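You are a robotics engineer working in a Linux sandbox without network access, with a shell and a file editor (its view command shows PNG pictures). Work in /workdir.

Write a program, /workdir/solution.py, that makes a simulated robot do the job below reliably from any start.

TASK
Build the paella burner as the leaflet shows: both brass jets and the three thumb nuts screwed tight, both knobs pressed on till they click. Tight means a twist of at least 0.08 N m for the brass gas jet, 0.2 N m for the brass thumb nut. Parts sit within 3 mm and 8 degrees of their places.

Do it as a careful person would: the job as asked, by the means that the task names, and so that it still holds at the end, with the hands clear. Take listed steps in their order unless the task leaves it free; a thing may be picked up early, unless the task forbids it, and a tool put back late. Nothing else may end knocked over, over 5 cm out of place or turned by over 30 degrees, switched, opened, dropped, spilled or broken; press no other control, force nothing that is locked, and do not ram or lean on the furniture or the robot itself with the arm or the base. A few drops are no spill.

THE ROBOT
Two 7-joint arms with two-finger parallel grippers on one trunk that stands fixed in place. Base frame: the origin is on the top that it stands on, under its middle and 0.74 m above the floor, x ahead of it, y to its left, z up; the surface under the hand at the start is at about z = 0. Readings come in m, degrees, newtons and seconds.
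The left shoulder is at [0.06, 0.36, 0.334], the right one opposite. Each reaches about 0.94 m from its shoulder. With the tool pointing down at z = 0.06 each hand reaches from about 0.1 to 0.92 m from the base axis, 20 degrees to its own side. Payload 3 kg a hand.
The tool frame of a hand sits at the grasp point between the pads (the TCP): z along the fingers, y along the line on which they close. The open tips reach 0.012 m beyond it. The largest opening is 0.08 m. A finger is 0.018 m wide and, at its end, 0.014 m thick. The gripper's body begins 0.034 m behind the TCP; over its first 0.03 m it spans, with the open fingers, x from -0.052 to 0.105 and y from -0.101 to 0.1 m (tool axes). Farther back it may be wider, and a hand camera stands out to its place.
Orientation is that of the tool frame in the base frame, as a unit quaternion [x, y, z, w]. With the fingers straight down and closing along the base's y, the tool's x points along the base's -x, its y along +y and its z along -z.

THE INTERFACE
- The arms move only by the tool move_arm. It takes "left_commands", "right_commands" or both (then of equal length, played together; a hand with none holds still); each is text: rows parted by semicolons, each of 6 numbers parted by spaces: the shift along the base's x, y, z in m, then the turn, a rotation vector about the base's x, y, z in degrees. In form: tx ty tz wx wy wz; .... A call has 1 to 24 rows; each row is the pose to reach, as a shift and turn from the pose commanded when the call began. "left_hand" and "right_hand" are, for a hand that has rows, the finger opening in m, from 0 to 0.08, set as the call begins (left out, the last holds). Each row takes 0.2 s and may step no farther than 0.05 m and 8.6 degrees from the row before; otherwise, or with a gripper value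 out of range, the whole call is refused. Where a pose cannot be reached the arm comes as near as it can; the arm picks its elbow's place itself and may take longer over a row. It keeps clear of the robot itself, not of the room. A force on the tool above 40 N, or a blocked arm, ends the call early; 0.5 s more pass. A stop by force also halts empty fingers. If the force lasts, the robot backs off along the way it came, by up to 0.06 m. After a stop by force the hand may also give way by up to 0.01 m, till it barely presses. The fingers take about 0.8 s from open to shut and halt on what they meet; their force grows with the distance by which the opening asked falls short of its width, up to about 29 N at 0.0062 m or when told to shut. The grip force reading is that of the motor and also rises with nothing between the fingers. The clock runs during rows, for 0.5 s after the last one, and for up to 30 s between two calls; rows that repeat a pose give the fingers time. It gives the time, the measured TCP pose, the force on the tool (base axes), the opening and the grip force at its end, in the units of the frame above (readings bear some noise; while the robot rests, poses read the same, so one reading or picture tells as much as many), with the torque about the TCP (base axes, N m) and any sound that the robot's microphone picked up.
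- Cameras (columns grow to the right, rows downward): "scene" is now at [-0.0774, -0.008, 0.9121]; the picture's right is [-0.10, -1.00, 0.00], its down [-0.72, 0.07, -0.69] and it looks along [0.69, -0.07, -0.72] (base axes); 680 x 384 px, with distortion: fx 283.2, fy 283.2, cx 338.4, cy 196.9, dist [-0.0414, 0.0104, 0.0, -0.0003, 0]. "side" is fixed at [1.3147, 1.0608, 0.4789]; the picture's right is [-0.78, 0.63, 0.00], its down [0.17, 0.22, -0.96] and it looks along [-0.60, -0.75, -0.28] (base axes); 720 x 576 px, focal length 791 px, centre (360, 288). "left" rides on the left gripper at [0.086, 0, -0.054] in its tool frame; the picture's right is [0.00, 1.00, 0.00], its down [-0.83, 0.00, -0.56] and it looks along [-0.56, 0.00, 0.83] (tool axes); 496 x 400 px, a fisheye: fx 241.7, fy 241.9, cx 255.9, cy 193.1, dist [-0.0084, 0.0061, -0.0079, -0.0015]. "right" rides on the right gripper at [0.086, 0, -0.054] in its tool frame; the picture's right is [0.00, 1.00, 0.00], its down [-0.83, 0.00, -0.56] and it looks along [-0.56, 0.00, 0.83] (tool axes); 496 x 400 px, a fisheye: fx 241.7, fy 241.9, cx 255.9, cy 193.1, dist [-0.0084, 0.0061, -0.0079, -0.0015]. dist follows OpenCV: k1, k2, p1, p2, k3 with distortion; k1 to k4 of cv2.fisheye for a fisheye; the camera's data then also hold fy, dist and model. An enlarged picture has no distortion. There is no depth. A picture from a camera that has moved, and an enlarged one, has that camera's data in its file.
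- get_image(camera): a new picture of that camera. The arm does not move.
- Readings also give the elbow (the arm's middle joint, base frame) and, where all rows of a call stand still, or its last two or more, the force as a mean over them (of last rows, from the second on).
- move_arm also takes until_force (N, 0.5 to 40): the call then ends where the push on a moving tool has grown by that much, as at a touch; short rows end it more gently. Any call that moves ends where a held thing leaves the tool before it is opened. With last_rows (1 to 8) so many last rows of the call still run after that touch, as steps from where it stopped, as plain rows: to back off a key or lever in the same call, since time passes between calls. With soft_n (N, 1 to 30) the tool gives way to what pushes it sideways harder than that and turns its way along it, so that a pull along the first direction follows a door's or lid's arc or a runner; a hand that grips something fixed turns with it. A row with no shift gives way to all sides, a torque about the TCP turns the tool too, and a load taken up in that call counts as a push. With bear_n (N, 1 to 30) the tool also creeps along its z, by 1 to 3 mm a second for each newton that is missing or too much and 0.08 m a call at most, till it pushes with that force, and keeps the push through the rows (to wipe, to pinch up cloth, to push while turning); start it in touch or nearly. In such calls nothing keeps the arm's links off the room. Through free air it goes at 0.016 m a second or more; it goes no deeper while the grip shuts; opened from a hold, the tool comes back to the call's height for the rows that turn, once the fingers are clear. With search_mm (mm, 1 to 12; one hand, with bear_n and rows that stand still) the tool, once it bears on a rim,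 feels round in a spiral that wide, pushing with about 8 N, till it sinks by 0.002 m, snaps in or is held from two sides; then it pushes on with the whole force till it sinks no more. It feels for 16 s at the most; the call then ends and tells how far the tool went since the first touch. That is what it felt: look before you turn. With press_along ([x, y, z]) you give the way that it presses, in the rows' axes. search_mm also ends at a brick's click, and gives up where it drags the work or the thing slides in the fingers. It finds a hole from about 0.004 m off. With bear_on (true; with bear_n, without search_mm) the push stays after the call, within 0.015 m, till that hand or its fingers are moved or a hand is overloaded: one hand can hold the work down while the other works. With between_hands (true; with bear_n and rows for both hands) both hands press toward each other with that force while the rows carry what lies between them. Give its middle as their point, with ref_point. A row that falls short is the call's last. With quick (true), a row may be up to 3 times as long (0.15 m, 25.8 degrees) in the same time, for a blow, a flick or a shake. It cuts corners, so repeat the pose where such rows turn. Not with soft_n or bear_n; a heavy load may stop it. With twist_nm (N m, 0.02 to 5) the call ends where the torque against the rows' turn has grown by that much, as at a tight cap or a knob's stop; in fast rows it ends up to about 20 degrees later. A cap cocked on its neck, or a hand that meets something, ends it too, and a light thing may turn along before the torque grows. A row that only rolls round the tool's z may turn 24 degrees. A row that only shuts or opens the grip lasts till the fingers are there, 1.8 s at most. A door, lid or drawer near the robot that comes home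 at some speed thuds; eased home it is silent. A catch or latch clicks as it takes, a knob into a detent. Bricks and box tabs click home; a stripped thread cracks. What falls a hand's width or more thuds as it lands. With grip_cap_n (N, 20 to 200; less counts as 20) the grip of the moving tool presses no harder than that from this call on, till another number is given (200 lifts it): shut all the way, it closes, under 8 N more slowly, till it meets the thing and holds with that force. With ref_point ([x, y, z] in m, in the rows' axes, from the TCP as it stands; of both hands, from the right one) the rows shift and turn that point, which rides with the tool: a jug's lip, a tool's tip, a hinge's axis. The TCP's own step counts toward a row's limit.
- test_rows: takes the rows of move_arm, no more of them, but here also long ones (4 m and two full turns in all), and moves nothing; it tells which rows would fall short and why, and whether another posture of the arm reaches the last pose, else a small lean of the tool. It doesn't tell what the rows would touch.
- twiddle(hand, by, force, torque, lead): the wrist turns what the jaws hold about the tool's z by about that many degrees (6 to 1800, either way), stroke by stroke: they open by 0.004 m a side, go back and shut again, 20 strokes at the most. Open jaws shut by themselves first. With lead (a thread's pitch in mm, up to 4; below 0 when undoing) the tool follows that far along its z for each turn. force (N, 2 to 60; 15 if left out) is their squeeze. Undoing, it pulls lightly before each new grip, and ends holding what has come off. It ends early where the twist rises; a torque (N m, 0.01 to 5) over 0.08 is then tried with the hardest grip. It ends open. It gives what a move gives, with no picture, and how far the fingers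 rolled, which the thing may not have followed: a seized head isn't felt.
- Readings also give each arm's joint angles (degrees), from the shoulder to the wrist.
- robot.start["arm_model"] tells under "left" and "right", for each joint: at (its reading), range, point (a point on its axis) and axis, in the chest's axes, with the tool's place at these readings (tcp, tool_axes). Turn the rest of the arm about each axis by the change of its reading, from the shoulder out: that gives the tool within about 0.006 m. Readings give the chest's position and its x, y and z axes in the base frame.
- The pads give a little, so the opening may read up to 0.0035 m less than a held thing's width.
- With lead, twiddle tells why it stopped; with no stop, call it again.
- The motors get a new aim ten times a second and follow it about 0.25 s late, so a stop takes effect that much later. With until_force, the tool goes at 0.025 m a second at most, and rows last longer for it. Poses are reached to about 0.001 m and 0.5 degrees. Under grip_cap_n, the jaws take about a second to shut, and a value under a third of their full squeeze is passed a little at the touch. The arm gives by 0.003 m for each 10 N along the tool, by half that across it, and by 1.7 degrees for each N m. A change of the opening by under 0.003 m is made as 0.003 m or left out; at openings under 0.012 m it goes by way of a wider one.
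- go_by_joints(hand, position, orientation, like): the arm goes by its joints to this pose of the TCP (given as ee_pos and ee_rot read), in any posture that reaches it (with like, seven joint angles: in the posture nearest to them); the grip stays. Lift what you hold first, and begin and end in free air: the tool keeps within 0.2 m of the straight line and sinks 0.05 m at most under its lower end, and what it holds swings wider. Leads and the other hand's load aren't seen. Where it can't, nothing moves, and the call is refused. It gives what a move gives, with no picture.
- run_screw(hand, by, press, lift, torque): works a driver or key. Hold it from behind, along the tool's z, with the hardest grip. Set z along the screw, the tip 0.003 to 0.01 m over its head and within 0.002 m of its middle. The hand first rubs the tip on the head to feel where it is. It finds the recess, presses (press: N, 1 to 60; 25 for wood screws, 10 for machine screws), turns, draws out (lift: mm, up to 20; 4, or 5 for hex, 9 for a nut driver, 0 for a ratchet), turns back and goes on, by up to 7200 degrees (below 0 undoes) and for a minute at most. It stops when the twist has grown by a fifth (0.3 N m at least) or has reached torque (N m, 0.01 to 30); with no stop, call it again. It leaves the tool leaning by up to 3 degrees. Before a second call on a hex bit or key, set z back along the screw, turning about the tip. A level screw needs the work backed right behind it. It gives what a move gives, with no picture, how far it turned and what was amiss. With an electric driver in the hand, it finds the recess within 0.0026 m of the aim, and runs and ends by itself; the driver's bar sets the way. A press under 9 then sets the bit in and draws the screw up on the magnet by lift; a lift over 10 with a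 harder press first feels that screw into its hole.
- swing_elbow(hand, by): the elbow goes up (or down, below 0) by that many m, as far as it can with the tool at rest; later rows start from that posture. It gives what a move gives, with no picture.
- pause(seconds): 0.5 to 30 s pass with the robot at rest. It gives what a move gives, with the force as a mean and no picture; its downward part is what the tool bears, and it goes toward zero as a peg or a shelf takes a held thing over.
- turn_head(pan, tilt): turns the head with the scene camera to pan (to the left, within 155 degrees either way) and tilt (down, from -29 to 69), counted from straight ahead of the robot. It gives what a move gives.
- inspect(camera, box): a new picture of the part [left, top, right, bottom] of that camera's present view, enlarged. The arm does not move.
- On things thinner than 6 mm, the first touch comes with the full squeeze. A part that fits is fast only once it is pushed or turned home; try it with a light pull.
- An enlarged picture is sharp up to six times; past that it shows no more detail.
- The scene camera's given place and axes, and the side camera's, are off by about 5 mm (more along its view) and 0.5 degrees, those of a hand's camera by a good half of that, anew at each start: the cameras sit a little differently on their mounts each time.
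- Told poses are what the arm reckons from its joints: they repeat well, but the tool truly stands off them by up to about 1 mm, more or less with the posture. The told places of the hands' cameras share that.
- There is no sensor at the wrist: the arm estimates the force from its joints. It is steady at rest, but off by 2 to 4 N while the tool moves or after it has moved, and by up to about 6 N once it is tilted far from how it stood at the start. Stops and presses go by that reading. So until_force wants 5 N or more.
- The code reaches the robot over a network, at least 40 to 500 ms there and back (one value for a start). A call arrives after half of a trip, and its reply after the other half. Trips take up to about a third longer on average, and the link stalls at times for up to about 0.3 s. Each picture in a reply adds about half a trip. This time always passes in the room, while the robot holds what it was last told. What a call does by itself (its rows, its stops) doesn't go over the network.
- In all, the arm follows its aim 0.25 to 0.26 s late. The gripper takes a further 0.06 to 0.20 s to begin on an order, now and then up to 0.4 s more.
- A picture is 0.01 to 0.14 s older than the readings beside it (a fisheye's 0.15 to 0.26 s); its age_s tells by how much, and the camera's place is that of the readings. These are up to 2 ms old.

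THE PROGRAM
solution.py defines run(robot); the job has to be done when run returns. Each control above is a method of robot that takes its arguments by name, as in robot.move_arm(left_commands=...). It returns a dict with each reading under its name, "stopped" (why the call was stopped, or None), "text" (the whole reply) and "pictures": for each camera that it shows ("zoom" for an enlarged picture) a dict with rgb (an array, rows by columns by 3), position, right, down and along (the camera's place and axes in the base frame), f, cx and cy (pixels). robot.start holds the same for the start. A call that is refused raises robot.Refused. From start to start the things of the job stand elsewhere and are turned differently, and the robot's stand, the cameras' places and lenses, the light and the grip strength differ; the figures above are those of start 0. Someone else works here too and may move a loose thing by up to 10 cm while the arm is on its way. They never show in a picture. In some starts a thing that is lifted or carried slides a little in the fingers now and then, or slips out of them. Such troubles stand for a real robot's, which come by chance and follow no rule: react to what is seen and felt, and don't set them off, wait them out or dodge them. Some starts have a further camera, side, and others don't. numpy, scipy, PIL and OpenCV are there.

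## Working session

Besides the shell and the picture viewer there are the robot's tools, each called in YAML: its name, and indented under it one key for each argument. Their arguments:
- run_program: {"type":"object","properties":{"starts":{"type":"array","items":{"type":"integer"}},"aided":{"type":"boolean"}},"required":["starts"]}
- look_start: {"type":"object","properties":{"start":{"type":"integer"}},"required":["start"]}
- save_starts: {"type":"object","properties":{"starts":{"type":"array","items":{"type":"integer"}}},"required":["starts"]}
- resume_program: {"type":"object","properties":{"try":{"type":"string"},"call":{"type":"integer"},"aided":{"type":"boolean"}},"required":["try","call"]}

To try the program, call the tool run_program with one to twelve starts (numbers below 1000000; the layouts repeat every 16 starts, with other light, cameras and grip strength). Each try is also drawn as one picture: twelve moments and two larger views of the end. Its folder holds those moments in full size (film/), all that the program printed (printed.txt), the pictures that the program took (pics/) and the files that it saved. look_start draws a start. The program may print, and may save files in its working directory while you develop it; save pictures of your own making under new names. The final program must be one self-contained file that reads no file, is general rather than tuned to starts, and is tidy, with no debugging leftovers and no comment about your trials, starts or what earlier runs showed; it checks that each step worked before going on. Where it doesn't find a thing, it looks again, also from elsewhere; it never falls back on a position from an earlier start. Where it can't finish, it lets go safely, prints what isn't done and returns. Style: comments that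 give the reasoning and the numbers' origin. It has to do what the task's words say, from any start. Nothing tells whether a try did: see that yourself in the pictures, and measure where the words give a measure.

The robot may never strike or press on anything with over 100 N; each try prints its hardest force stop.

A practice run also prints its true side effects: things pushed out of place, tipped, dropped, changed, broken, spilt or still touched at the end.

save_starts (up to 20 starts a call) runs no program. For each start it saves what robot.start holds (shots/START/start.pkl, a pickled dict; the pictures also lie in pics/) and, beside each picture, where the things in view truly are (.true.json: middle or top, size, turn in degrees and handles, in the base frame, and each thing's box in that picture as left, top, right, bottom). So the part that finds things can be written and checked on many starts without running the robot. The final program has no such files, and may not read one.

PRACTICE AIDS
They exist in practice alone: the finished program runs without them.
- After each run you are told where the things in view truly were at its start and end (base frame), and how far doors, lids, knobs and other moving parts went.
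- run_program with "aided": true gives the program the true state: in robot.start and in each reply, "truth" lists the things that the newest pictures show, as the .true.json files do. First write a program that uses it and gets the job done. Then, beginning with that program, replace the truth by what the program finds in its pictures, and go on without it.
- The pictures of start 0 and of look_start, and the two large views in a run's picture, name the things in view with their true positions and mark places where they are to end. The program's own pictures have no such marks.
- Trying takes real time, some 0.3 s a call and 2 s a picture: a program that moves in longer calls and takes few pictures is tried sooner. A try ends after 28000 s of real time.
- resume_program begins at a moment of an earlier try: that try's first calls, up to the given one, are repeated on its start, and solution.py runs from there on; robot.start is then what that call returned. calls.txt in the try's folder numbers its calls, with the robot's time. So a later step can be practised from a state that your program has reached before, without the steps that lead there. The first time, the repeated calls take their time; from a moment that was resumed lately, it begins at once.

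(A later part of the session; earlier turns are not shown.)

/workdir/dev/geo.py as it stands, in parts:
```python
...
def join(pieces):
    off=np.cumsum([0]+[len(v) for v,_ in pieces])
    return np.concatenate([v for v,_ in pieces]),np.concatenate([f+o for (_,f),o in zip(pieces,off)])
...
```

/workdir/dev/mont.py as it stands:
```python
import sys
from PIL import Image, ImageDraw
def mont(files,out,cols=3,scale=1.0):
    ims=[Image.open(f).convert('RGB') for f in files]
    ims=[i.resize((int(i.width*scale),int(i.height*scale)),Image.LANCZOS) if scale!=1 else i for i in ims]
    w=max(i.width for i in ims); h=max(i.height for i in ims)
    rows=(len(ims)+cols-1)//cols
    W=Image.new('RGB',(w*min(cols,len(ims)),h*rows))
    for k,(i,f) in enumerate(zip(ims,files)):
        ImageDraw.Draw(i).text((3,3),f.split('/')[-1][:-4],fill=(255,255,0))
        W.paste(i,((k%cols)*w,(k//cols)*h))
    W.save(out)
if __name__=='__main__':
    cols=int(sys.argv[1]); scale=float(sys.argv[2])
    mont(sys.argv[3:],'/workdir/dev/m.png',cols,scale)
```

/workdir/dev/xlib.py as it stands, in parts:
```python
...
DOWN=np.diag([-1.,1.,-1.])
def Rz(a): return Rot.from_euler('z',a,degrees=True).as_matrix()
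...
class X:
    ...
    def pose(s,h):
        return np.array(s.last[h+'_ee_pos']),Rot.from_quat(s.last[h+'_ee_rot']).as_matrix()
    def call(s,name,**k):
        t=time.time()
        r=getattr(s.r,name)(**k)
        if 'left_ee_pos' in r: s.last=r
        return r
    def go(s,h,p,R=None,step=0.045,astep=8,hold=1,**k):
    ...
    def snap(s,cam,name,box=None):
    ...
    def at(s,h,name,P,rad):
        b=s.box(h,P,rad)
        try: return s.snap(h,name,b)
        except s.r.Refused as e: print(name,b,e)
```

View /workdir/dev/m1.png

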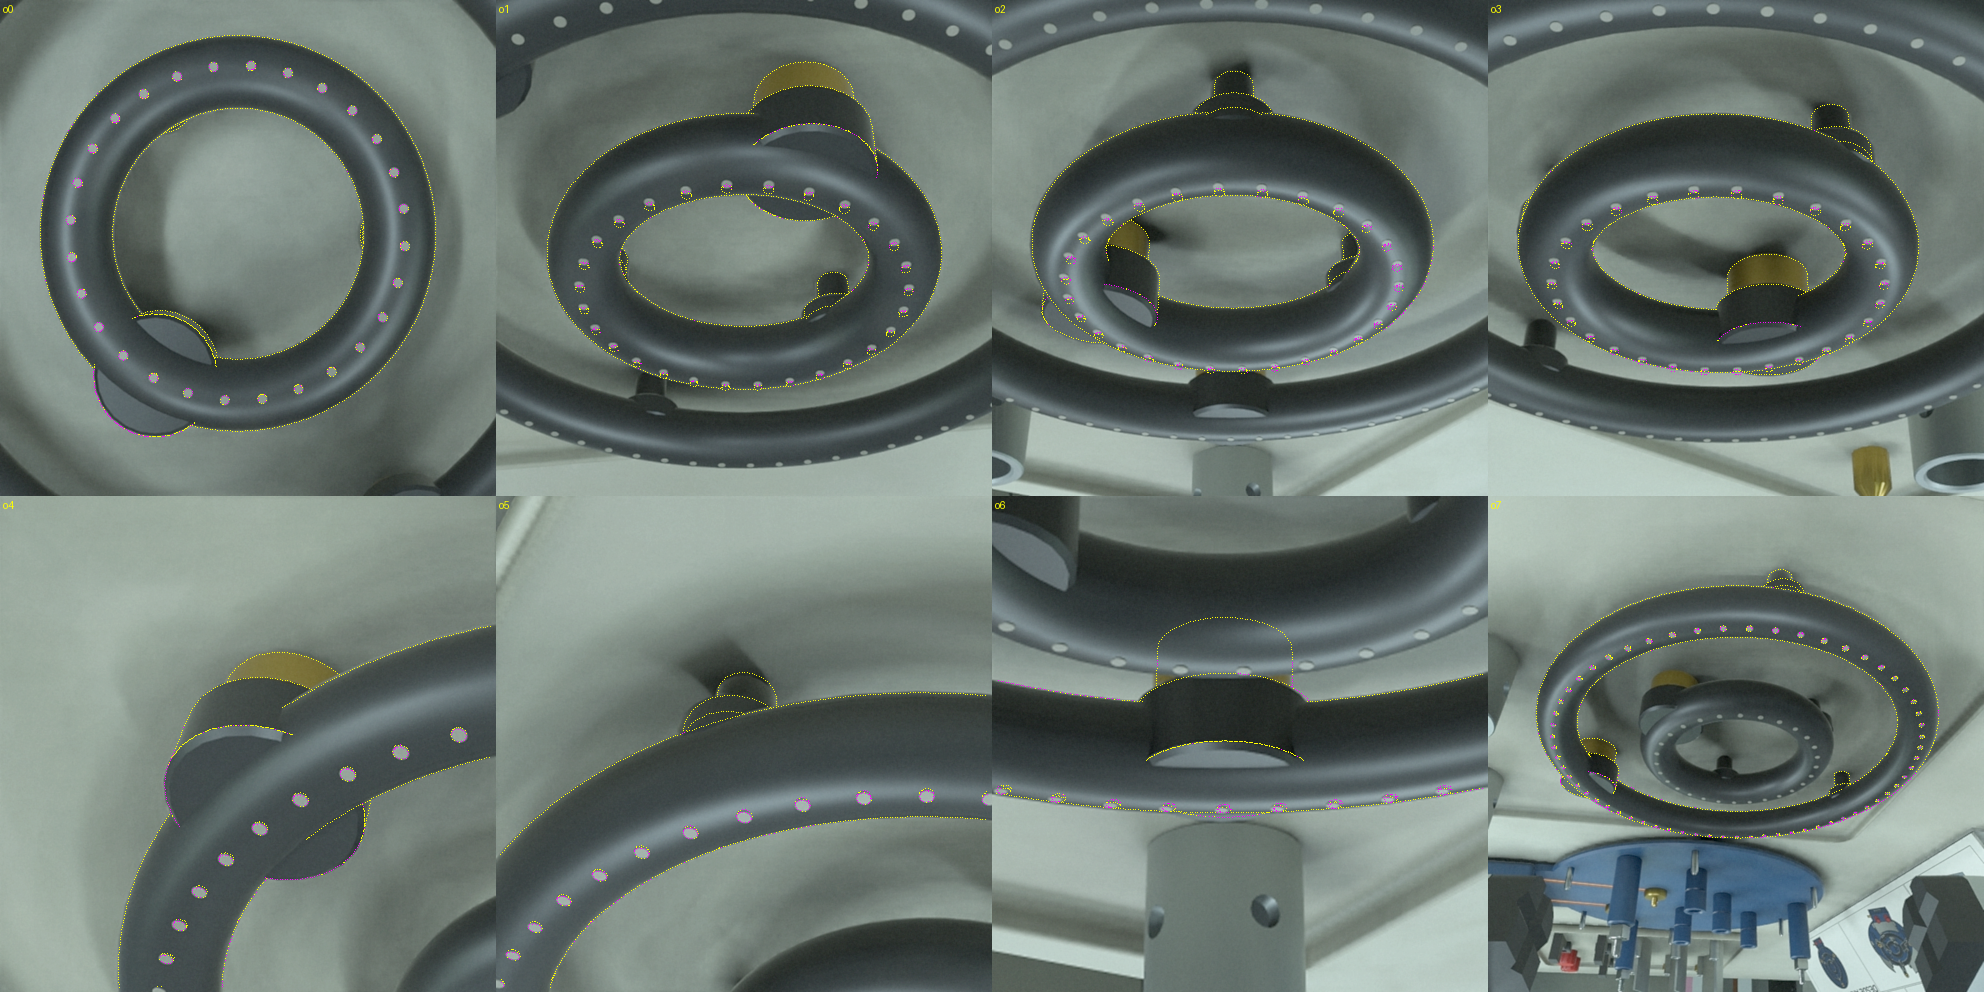

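View /workdir/dev/m.png

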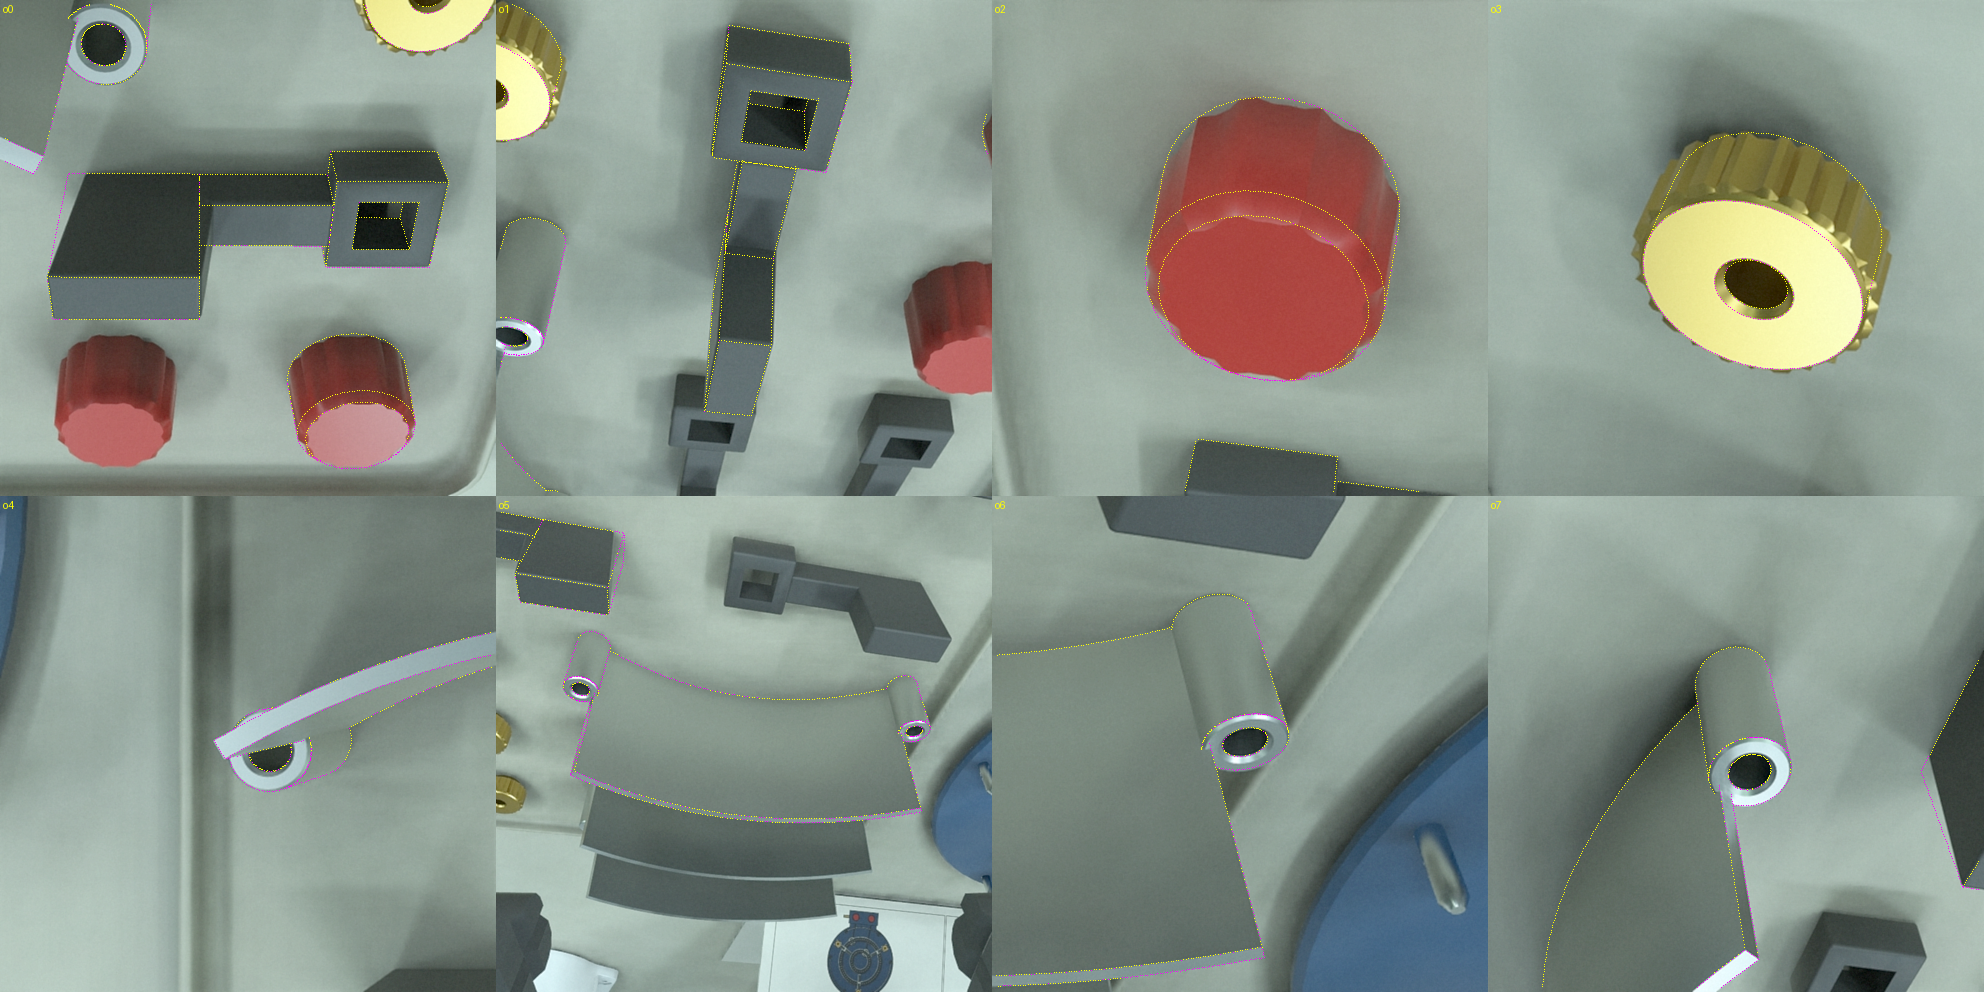

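```bash
cd /workdir/dev && cat >> xlib.py <<'EOF'
    def yaw(s,h):
        p,R=s.pose(h); return np.degrees(np.arctan2(-R[0,1],R[1,1]))
    def rep(s,h,tag,r=None):
        r=r or s.last
        extra=[l for l in r['text'].split('\n') if not l.startswith(('left','right','chest','head','t:'))]
        print(tag,'t',r['t'],r[h+'_ee_pos'],'yaw %.1f'%s.yaw(h),'w',r[h+'_grip_width'],'gf',r[h+'_gripper_force'],'F',r[h+'_wrist_force'],'T',r[h+'_wrist_torque'],'stop',r['stopped'],extra)
    def sidezoom(s,name,P,rad):
        c=s.r.start['pictures']['side']; q=np.array(P)-c['position']; d=q@c['along']
        u,v=c['cx']+c['f']*(q@c['right'])/d,c['cy']+c['f']*(q@c['down'])/d; r=c['f']*rad/d
        s.snap('side',name,[int(max(0,u-r*1.25)),int(max(0,v-r)),int(min(719,u+r*1.25)),int(min(575,v+r))])
EOF
cat > e3.py <<'EOF'
def run(robot):
    x=X(robot); h='right'
    x.go('left',[0.35,0.55,0.3],DOWN)
    P=np.array([0.6,-0.1,0.36]); c=robot.start['pictures']['side']['position']
    az=np.degrees(np.arctan2(*(c-P)[1::-1]))
    for nm,yaw,w in (('hx',az,0.03),('hy',az+90,0.03),('hc',az+180,0.03)):
        for y in np.linspace(x.yaw(h),yaw,3)[1:]: x.go(h,P,Rz(y)@DOWN,right_hand=w,hold=2)
        x.rep(h,nm)
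        x.sidezoom(nm,P+[0,0,0.035],0.1)
        x.sidezoom(nm+'f',P+[0,0,0.01],0.04)
    x.go(h,[0.6,-0.3,0.3],Rz(100)@DOWN)
    J=np.array([0.6576,-0.4753,0.0047])
    x.go(h,J+[0,0,0.15],Rz(90)@DOWN,right_hand=0.03)
    x.go(h,J+[0,0,0.06],Rz(90)@DOWN,hold=2)
    x.at(h,'jet_hover',J+[0,0,0.01],0.02)
    x.go(h,J+[0,0,0.016],Rz(90)@DOWN,step=0.01,hold=2); x.rep(h,'down')
    x.go(h,J+[0,0,0.016],Rz(90)@DOWN,step=0.01,hold=2); x.rep(h,'down')
    x.at(h,'jet_open',J+[0,0,0.01],0.025)
    x.call('move_arm',right_commands='0 0 0 0 0 0',right_hand=0.0); x.rep(h,'shut')
    x.at(h,'jet_shut',J+[0,0,0.01],0.025)
    x.go(h,J+[0,0,0.14],Rz(90)@DOWN,hold=2); x.rep(h,'up')
    x.at(h,'jet_held',J+[0,0,0.134],0.025)
    B=np.array([0.49885,-0.07478,0.00085]); S=B+Rz(-0.1+30)@[0.088,0,0]
    x.go(h,S+[0,0,0.14],Rz(104)@DOWN)
    x.go(h,S+[0,0,0.043],Rz(104)@DOWN,step=0.015,hold=2,until_force=8); x.rep(h,'hover')
    x.go(h,S+[0,0,0.043],Rz(104)@DOWN,hold=2); x.rep(h,'hover')
    x.at(h,'jet_over',S+[0,0,0.027],0.03); x.sidezoom('s_over',S+[0,0,0.06],0.08)
    x.go(h,S+[0,0,0.028],Rz(104)@DOWN,step=0.001,hold=0,until_force=5); x.rep(h,'touch')
    x.call('pause',seconds=0.5); x.rep(h,'pause')
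    x.at(h,'jet_touch',S+[0,0,0.027],0.03)
    for i,by in enumerate((20,20,40)):
        r=x.call('twiddle',hand=h,by=by,lead=1.0,torque=0.12); x.rep(h,'tw%d'%by)
        x.at(h,'jet_tw%d'%i,S+[0,0,0.027],0.03)
    print(r['text'],list(r))
EOF
cat xlib.py e3.py > ../solution.py
```

```text
(no output)
```

run_program:
  starts: [1]

```text
start 1: the program ran to its end; ended at 77 s after 38 calls; force stops 0; side effects: none; picture: runs/007_start1/film.png
truly, at the start (base frame, m): paella burner base middle [0.525, -0.075, 0.045], turned 90.0 degrees; air collar middle [0.657, -0.36, 0.022], turned 90.0 degrees; small burner ring middle [0.506, -0.386, 0.019], turned -30.0 degrees; air collar middle [0.657, -0.295, 0.022], turned 90.0 degrees; large burner ring middle [0.506, -0.384, 0.019], turned 30.0 degrees; iron pan rest middle [0.599, 0.178, 0.022], turned 90.0 degrees; wind guard middle [0.541, 0.199, 0.039], turned 90.0 degrees; iron pan rest middle [0.599, 0.3, 0.022], turned 90.0 degrees; wind guard middle [0.486, 0.199, 0.039], turned 90.0 degrees; iron pan rest middle [0.659, 0.178, 0.022], turned 90.0 degrees; wind guard middle [0.431, 0.199, 0.039], turned 90.0 degrees; brass gas jet middle [0.657, -0.475, 0.014], turned 90.0 degrees; red gas knob middle [0.659, 0.267, 0.015], turned 90.0 degrees; brass gas jet middle [0.657, -0.42, 0.014], turned 90.0 degrees; red gas knob middle [0.659, 0.329, 0.015], turned 90.0 degrees; brass thumb nut middle [0.545, 0.329, 0.012], turned 90.0 degrees
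truly, at the end (base frame, m): paella burner base middle [0.525, -0.072, 0.045], turned 89.0 degrees; air collar middle [0.657, -0.36, 0.022], turned 90.0 degrees; small burner ring middle [0.506, -0.386, 0.019], turned -30.0 degrees; air collar middle [0.657, -0.295, 0.022], turned 90.0 degrees; large burner ring middle [0.506, -0.383, 0.019], turned 30.0 degrees; iron pan rest middle [0.599, 0.178, 0.022], turned 90.0 degrees; wind guard middle [0.541, 0.199, 0.039], turned 90.0 degrees; iron pan rest middle [0.599, 0.3, 0.022], turned 90.0 degrees; wind guard middle [0.486, 0.199, 0.039], turned 90.0 degrees; iron pan rest middle [0.659, 0.178, 0.022], turned 90.0 degrees; wind guard middle [0.431, 0.199, 0.039], turned 90.0 degrees; brass gas jet middle [0.575, -0.029, 0.03], turned 22.0 degrees; red gas knob middle [0.659, 0.267, 0.015], turned 90.0 degrees; brass gas jet middle [0.657, -0.42, 0.014], turned 90.0 degrees; red gas knob middle [0.659, 0.329, 0.015], turned 90.0 degrees; brass thumb nut middle [0.545, 0.329, 0.012], turned 90.0 degrees
 t 50.4 [0.5744, -0.0309, 0.0369] yaw 104.3 w 0.014 gf 32.1 F [-1.6, -1.0, 1.8] T [0.38, -0.26, 0.22] stop stopped in row 8 (right hand): the force on the tool changed by as much as was asked; the commanded pose now lies on the row's line, as far along as the tool got ["stopped in row 8 (right hand): the force on the tool changed by as much as was asked; the commanded pose now lies on the row's line, as far along as the tool got"]
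pause t 51.7 [0.5744, -0.0309, 0.0369] yaw 104.3 w 0.014 gf 32.1 F [-1.6, -0.8, 1.6] T [0.38, -0.27, 0.21] stop None []
tw20 t 57.1 [0.5745, -0.0309, 0.0368] yaw 84.1 w 0.0241 gf 0.0 F [-3.1, -0.5, 0.8] T [0.11, -0.41, 0.27] stop None ['fingers rolled: 20.0', 'strokes: 1']
tw20 t 63.4 [0.5745, -0.0309, 0.0368] yaw 64.1 w 0.0243 gf 0.2 F [-2.2, -1.4, 0.9] T [0.36, -0.32, 0.21] stop None ['fingers rolled: 20.0', 'strokes: 1']
tw40 t 76.3 [0.574, -0.0305, 0.0367] yaw 34.7 w 0.0241 gf 0.0 F [-2.3, -3.1, 0.6] T [0.42, -0.38, 0.11] stop the twist at the wrist rose to the torque asked for ['fingers rolled: 22.0', 'strokes: 2', 'stopped: the twist at the wrist rose to the torque asked for']
t: 76.3
left_ee_pos: [0.3503, 0.5499, 0.2998]
left_ee_rot: [0.0, 1.0, -0.001, 0.0]
left_wrist_force: [0.7, -0.7, -0.6]
left_mean force: [0.74, -0.75, -0.66]
left_wrist_torque: [0.03, 0.0, 0.01]
left_grip_width: 0.0799
left_gripper_force: 0.1
left_joint angles: [-12.6, -36.3, -20.1, 156.1, -13.7, 59.3, -22.0]
left_elbow: [-0.0679, 0.36, 0.634]
right_ee_pos: [0.574, -0.0305, 0.0367]
right_ee_rot: [-0.298, 0.955, 0.001, 0.001]
right_wrist_force: [-2.3, -3.1, 0.6]
right_mean force: [-2.68, -2.83, 0.49]
right_wrist_torque: [0.42, -0.38, 0.11]
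right_grip_width: 0.0241
right_gripper_force: 0.0
right_joint angles: [35.7, 37.6, -3.0, 112.3, 3.8, 30.0, -4.6]
right_elbow: [0.2719, -0.2132, 0.534]
chest position: [0.0, 0.0, 0.3341]
chest axes: [[1.0, 0.0, 0.0], [0.0, 1.0, 0.0], [0.0, 0.0, 1.0]]
head pan, tilt: [-4.0, 54.4]
fingers rolled: 22.0
strokes: 2
stopped: the twist at the wrist rose to the torque asked for ['stopped', 'text', 't', 'left_ee_pos', 'left_ee_rot', 'left_wrist_force', 'left_mean force', 'left_wrist_torque', 'left_grip_width', 'left_gripper_force', 'left_joint angles', 'left_elbow', 'right_ee_pos', 'right_ee_rot', 'right_wrist_force', 'right_mean force', 'right_wrist_torque', 'right_grip_width', 'right_gripper_force', 'right_joint angles', 'right_elbow', 'chest position', 'chest axes', 'head pan, tilt', 'fingers rolled', 'strokes', 'pictures']
```

```bash
cd /workdir/runs/007_start1; head -14 printed.txt | cut -c1-260; python3 ../../dev/mont.py 3 0.9 hx.png hy.png hc.png hxf.png hyf.png s_over.png; cp ../../dev/m.png ../../dev/m1.png; python3 ../../dev/mont.py 4 0.8 jet_hover.png jet_open.png jet_shut.png jet_held.png jet_over.png jet_touch.png jet_tw0.png jet_tw2.png
```

```text
hx t 6.1 [0.6012, -0.1, 0.3599] yaw 43.2 w 0.0301 gf 0.1 F [-2.2, -1.4, 0.7] T [0.28, -0.34, -0.02] stop None []
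hy t 12.3 [0.5999, -0.0998, 0.3597] yaw 132.7 w 0.0301 gf 0.0 F [-3.5, -0.2, 2.0] T [0.24, -0.49, 0.04] stop None []
hc t 18.5 [0.6003, -0.1006, 0.3601] yaw -136.9 w 0.0301 gf 0.1 F [-1.7, -1.0, 0.9] T [0.28, -0.42, 0.1] stop None []
down t 30.7 [0.6579, -0.4754, 0.0199] yaw 90.2 w 0.0301 gf 0.2 F [-2.2, -0.3, 0.8] T [0.28, -0.25, 0.17] stop None []
down t 32.1 [0.6576, -0.4754, 0.0209] yaw 90.2 w 0.0301 gf 0.1 F [-1.9, -0.6, 1.2] T [0.26, -0.2, 0.13] stop None []
shut t 34.1 [0.6576, -0.4754, 0.0209] yaw 89.6 w 0.014 gf 31.9 F [-1.9, -0.4, 1.4] T [0.21, -0.27, 0.18] stop None []
up t 36.5 [0.6571, -0.4753, 0.1447] yaw 90.1 w 0.014 gf 31.9 F [-2.6, -0.9, 0.0] T [0.27, -0.36, 0.11] stop None []
hover t 45.4 [0.5757, -0.0317, 0.0445] yaw 103.9 w 0.014 gf 32.0 F [-1.2, -2.3, 0.8] T [0.62, -0.29, 0.14] stop None []
hover t 46.8 [0.5748, -0.0305, 0.0434] yaw 104.4 w 0.014 gf 31.9 F [-1.2, -2.0, 1.7] T [0.55, -0.3, 0.12] stop None []
STOP stopped in row 8 (right hand): the force on the tool changed by as much as was asked; the commanded pose now lies on the row's line, as far along as the tool got
touch t 50.4 [0.5744, -0.0309, 0.0369] yaw 104.3 w 0.014 gf 32.1 F [-1.6, -1.0, 1.8] T [0.38, -0.26, 0.22] stop stopped in row 8 (right hand): the force on the tool changed by as much as was asked; the commanded pose now lies on the row's line, as far along as
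pause t 51.7 [0.5744, -0.0309, 0.0369] yaw 104.3 w 0.014 gf 32.1 F [-1.6, -0.8, 1.6] T [0.38, -0.27, 0.21] stop None []
tw20 t 57.1 [0.5745, -0.0309, 0.0368] yaw 84.1 w 0.0241 gf 0.0 F [-3.1, -0.5, 0.8] T [0.11, -0.41, 0.27] stop None ['fingers rolled: 20.0', 'strokes: 1']
tw20 t 63.4 [0.5745, -0.0309, 0.0368] yaw 64.1 w 0.0243 gf 0.2 F [-2.2, -1.4, 0.9] T [0.36, -0.32, 0.21] stop None ['fingers rolled: 20.0', 'strokes: 1']
```

View /workdir/dev/m1.png

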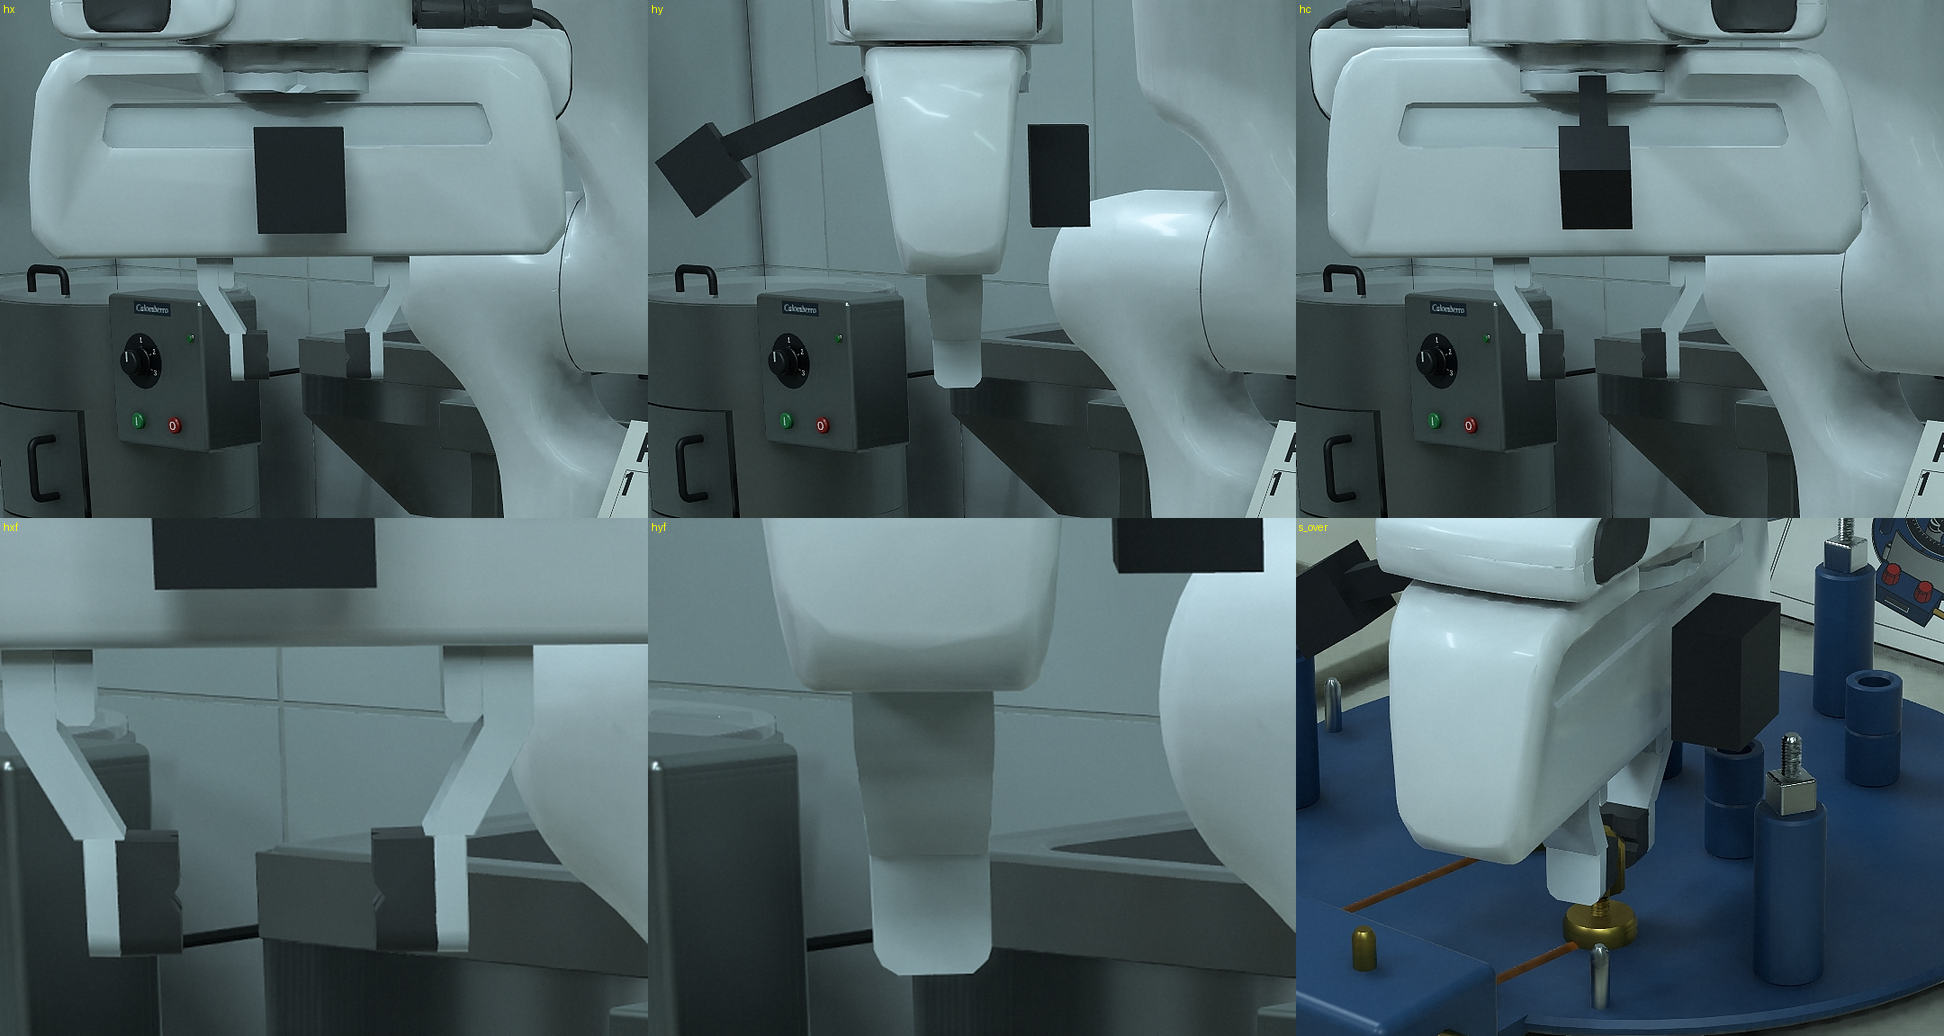

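View /workdir/dev/m.png

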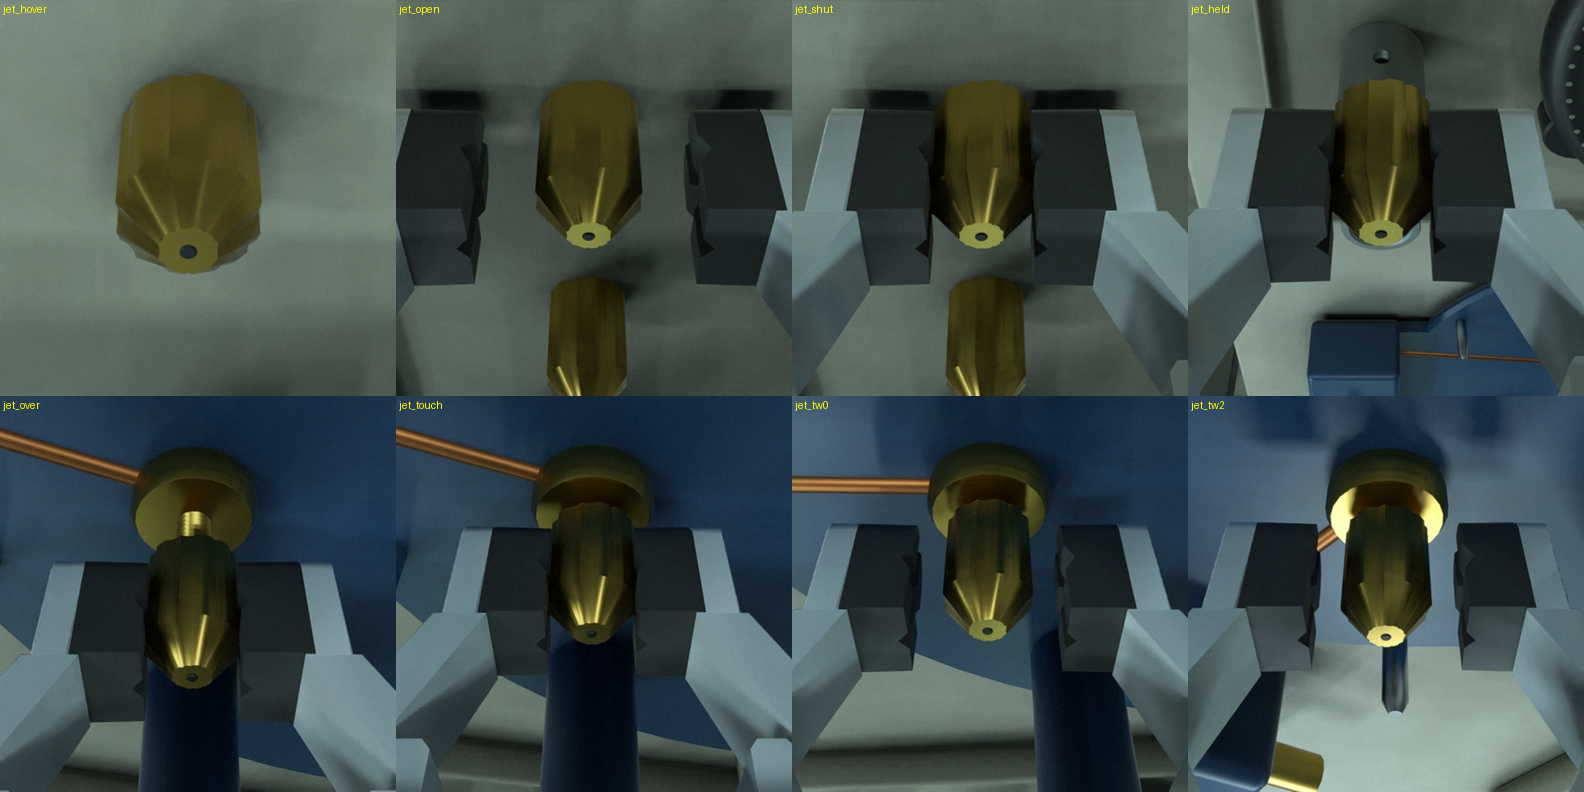

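```bash
cd /workdir/dev && cat > e4.py <<'EOF'
def run(robot):
    x=X(robot); h='right'
    x.go('left',[0.35,0.55,0.3],DOWN)
    cmd=np.array(x.last[h+'_ee_pos']); cyaw=x.yaw(h)
    def mv(p,yaw,n,hold=0,tag='',**k):
        nonlocal cmd,cyaw
        d=np.array(p)-cmd
        rows=[np.r_[d,0,0,yaw-cyaw]*(i+1)/n for i in range(n)]; rows+=[rows[-1]]*hold
        r=x.call('move_arm',right_commands='; '.join(' '.join('%.5f'%v for v in q) for q in rows),**k)
        cmd=np.array(p); cyaw=yaw; err(tag)
    def err(tag):
        print(tag,x.last['t'],'err',np.round((x.last[h+'_ee_pos']-cmd)*1e3,1),'yaw %.2f'%(x.yaw(h)-cyaw),x.last[h+'_ee_rot'][2:],x.last[h+'_wrist_force'],x.last['stopped'])
    def ps(n=2):
        for i in range(n): x.call('pause',seconds=0.5); err('   pause')
    mv([0.6,-0.3,0.2],90,14,tag='big'); ps(4)
    mv([0.6,-0.3,0.15],90,3,tag='down50'); ps(3)
    mv([0.6,-0.3,0.13],90,5,2,tag='down20 slow'); ps(2)
    mv([0.6005,-0.3,0.13],90,1,1,tag='x+.5'); ps(1)
    mv([0.6005,-0.3005,0.13],90,1,1,tag='y-.5'); ps(1)
    mv([0.6003,-0.3003,0.13],90,1,1,tag='.2 .2'); ps(1)
    mv([0.6003,-0.3003,0.13],90.5,1,1,tag='yaw.5'); ps(1)
    mv([0.6003,-0.3003,0.12],90.5,10,0,tag='down10'); ps(1)
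    mv([0.6003,-0.3003,0.12],30,8,0,tag='yaw'); ps(2)
    mv([0.6003,-0.3003,0.12],90,3,0,tag='yaw'); ps(2)
    J=np.array([0.6576,-0.4753,0.0047])
    mv(J+[0,0,0.1],90,6,right_hand=0.03,tag='toJ'); ps(1)
    mv(J+[0,0,0.014],90,10,2,tag='down'); ps(1)
    x.call('move_arm',right_commands='0 0 0 0 0 0',right_hand=0.0); err('shut')
    mv(J+[0,0,0.13],90,4,tag='up')
    B=np.array([0.49885,-0.07478,0.00085]); S=B+Rz(-0.1+30)@[0.088,0,0]
    mv(S+[0,0,0.13],145,12,tag='over')
    mv(S+[0,0,0.044],145,10,3,tag='hover'); ps(1)
    mv(S+[0,0,0.03],145,14,0,tag='touch',until_force=5); x.rep(h,'touch')
    for i in range(20):
        r=x.call('twiddle',hand=h,by=75,lead=1.0,torque=0.12); x.rep(h,'tw%d'%i)
        if i%3==0 or r['stopped']: x.at(h,'jet_tw%d'%i,S+[0,0,0.027],0.03)
        if r['stopped']: break
        d=145-x.yaw(h)
        x.call('move_arm',right_commands='; '.join('0 0 0 0 0 %.2f'%(d*(k+1)/4) for k in range(4)))
    x.go(h,S+[0,0,0.1]); x.at(h,'end',S+[0,0,0.027],0.03); x.sidezoom('s_end',S+[0,0,0.02],0.04)
EOF
cat xlib.py e4.py > ../solution.py
```

```text
(no output)
```

run_program:
  starts: [1]

```text
start 1: the program ran to its end; ended at 248 s after 82 calls; force stops 0; side effects: none; picture: runs/008_start1/film.png
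truly, at the start (base frame, m): paella burner base middle [0.525, -0.075, 0.045], turned 90.0 degrees; air collar middle [0.657, -0.36, 0.022], turned 90.0 degrees; small burner ring middle [0.506, -0.386, 0.019], turned -30.0 degrees; air collar middle [0.657, -0.295, 0.022], turned 90.0 degrees; large burner ring middle [0.506, -0.384, 0.019], turned 30.0 degrees; iron pan rest middle [0.599, 0.178, 0.022], turned 90.0 degrees; wind guard middle [0.541, 0.199, 0.039], turned 90.0 degrees; iron pan rest middle [0.599, 0.3, 0.022], turned 90.0 degrees; wind guard middle [0.486, 0.199, 0.039], turned 90.0 degrees; iron pan rest middle [0.659, 0.178, 0.022], turned 90.0 degrees; wind guard middle [0.431, 0.199, 0.039], turned 90.0 degrees; brass gas jet middle [0.657, -0.475, 0.014], turned 90.0 degrees; red gas knob middle [0.659, 0.267, 0.015], turned 90.0 degrees; brass gas jet middle [0.657, -0.42, 0.014], turned 90.0 degrees; red gas knob middle [0.659, 0.329, 0.015], turned 90.0 degrees; brass thumb nut middle [0.545, 0.329, 0.012], turned 90.0 degrees
truly, at the end (base frame, m): paella burner base middle [0.525, -0.075, 0.045], turned 90.0 degrees; air collar middle [0.657, -0.36, 0.022], turned 90.0 degrees; small burner ring middle [0.506, -0.386, 0.019], turned -30.0 degrees; air collar middle [0.657, -0.295, 0.022], turned 90.0 degrees; large burner ring middle [0.506, -0.384, 0.019], turned 30.0 degrees; iron pan rest middle [0.599, 0.178, 0.022], turned 90.0 degrees; wind guard middle [0.541, 0.199, 0.039], turned 90.0 degrees; iron pan rest middle [0.599, 0.3, 0.022], turned 90.0 degrees; wind guard middle [0.486, 0.199, 0.039], turned 90.0 degrees; iron pan rest middle [0.659, 0.178, 0.022], turned 90.0 degrees; wind guard middle [0.431, 0.199, 0.039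], turned 90.0 degrees; brass gas jet middle [0.574, -0.031, 0.027], turned 151.0 degrees; red gas knob middle [0.659, 0.267, 0.015], turned 90.0 degrees; brass gas jet middle [0.657, -0.42, 0.014], turned 90.0 degrees; red gas knob middle [0.659, 0.329, 0.015], turned 90.0 degrees; brass thumb nut middle [0.545, 0.329, 0.012], turned 90.0 degrees
, 1.9] T [0.39, -0.35, 0.01] stop None ['fingers rolled: 75.0', 'strokes: 2']
tw2 t 94.0 [0.575, -0.0309, 0.0351] yaw 70.0 w 0.0243 gf 0.2 F [-2.0, -2.4, 2.4] T [0.36, -0.17, 0.22] stop None ['fingers rolled: 75.0', 'strokes: 2']
tw3 t 103.0 [0.5748, -0.0312, 0.0346] yaw 69.8 w 0.0245 gf 0.2 F [-0.7, -3.0, 1.4] T [0.6, -0.3, -0.01] stop None ['fingers rolled: 75.0', 'strokes: 2']
tw4 t 112.7 [0.5749, -0.0308, 0.0353] yaw 70.0 w 0.0241 gf 0.0 F [-1.8, -0.9, 2.2] T [0.13, -0.25, -0.07] stop None ['fingers rolled: 75.0', 'strokes: 2']
tw5 t 122.0 [0.5748, -0.0314, 0.0345] yaw 70.0 w 0.0243 gf 0.2 F [-2.0, -1.2, 1.2] T [0.29, -0.37, 0.01] stop None ['fingers rolled: 75.0', 'strokes: 2']
tw6 t 131.1 [0.5747, -0.0312, 0.0346] yaw 69.9 w 0.0245 gf 0.1 F [-2.6, -1.8, 1.4] T [0.39, -0.36, 0.02] stop None ['fingers rolled: 75.0', 'strokes: 2']
tw7 t 140.7 [0.5748, -0.0314, 0.0341] yaw 70.0 w 0.0241 gf 0.0 F [-3.3, -1.9, 1.9] T [0.47, -0.43, 0.02] stop None ['fingers rolled: 75.0', 'strokes: 2']
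tw8 t 149.8 [0.5748, -0.0312, 0.0344] yaw 69.9 w 0.0241 gf 0.0 F [-1.3, -1.1, 1.4] T [0.23, -0.28, 0.11] stop None ['fingers rolled: 75.0', 'strokes: 2']
tw9 t 159.1 [0.5748, -0.0314, 0.0336] yaw 70.2 w 0.0245 gf 0.1 F [-1.0, -1.1, 0.4] T [0.28, -0.23, 0.25] stop None ['fingers rolled: 75.0', 'strokes: 2']
tw10 t 169.2 [0.575, -0.0309, 0.0337] yaw 69.9 w 0.0239 gf 0.1 F [-3.6, -1.1, 0.3] T [0.37, -0.47, 0.14] stop None ['fingers rolled: 75.0', 'strokes: 2']
tw11 t 178.5 [0.5745, -0.032, 0.0339] yaw 70.0 w 0.0241 gf 0.1 F [-0.8, -1.3, -0.1] T [0.34, -0.17, 0.11] stop None ['fingers rolled: 75.0', 'strokes: 2']
tw12 t 188.4 [0.575, -0.0309, 0.0334] yaw 70.0 w 0.0243 gf 0.2 F [-2.7, -1.9, 0.7] T [0.47, -0.36, 0.1] stop None ['fingers rolled: 75.0', 'strokes: 2']
tw13 t 198.0 [0.5743, -0.0315, 0.0331] yaw 70.0 w 0.0239 gf 0.1 F [-0.9, -0.4, 0.9] T [0.2, -0.29, 0.08] stop None ['fingers rolled: 75.0', 'strokes: 2']
tw14 t 208.6 [0.5748, -0.0313, 0.0337] yaw 70.2 w 0.0234 gf 0.0 F [-2.4, -1.8, 0.0] T [0.28, -0.42, 0.09] stop None ['fingers rolled: 75.0', 'strokes: 2']
tw15 t 226.4 [0.5741, -0.0321, 0.0343] yaw 59.3 w 0.0243 gf 0.0 F [-1.7, -0.5, 0.5] T [0.36, -0.36, 0.1] stop None ['fingers rolled: 75.0', 'strokes: 3']
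tw16 t 244.7 [0.5742, -0.0312, 0.0343] yaw 113.8 w 0.0245 gf 0.0 F [-0.8, -2.9, 0.0] T [0.44, -0.21, 0.04] stop the twist at the wrist rose to the torque asked for ['fingers rolled: 55.0', 'strokes: 2', 'stopped: the twist at the wrist rose to the torque asked for']
```

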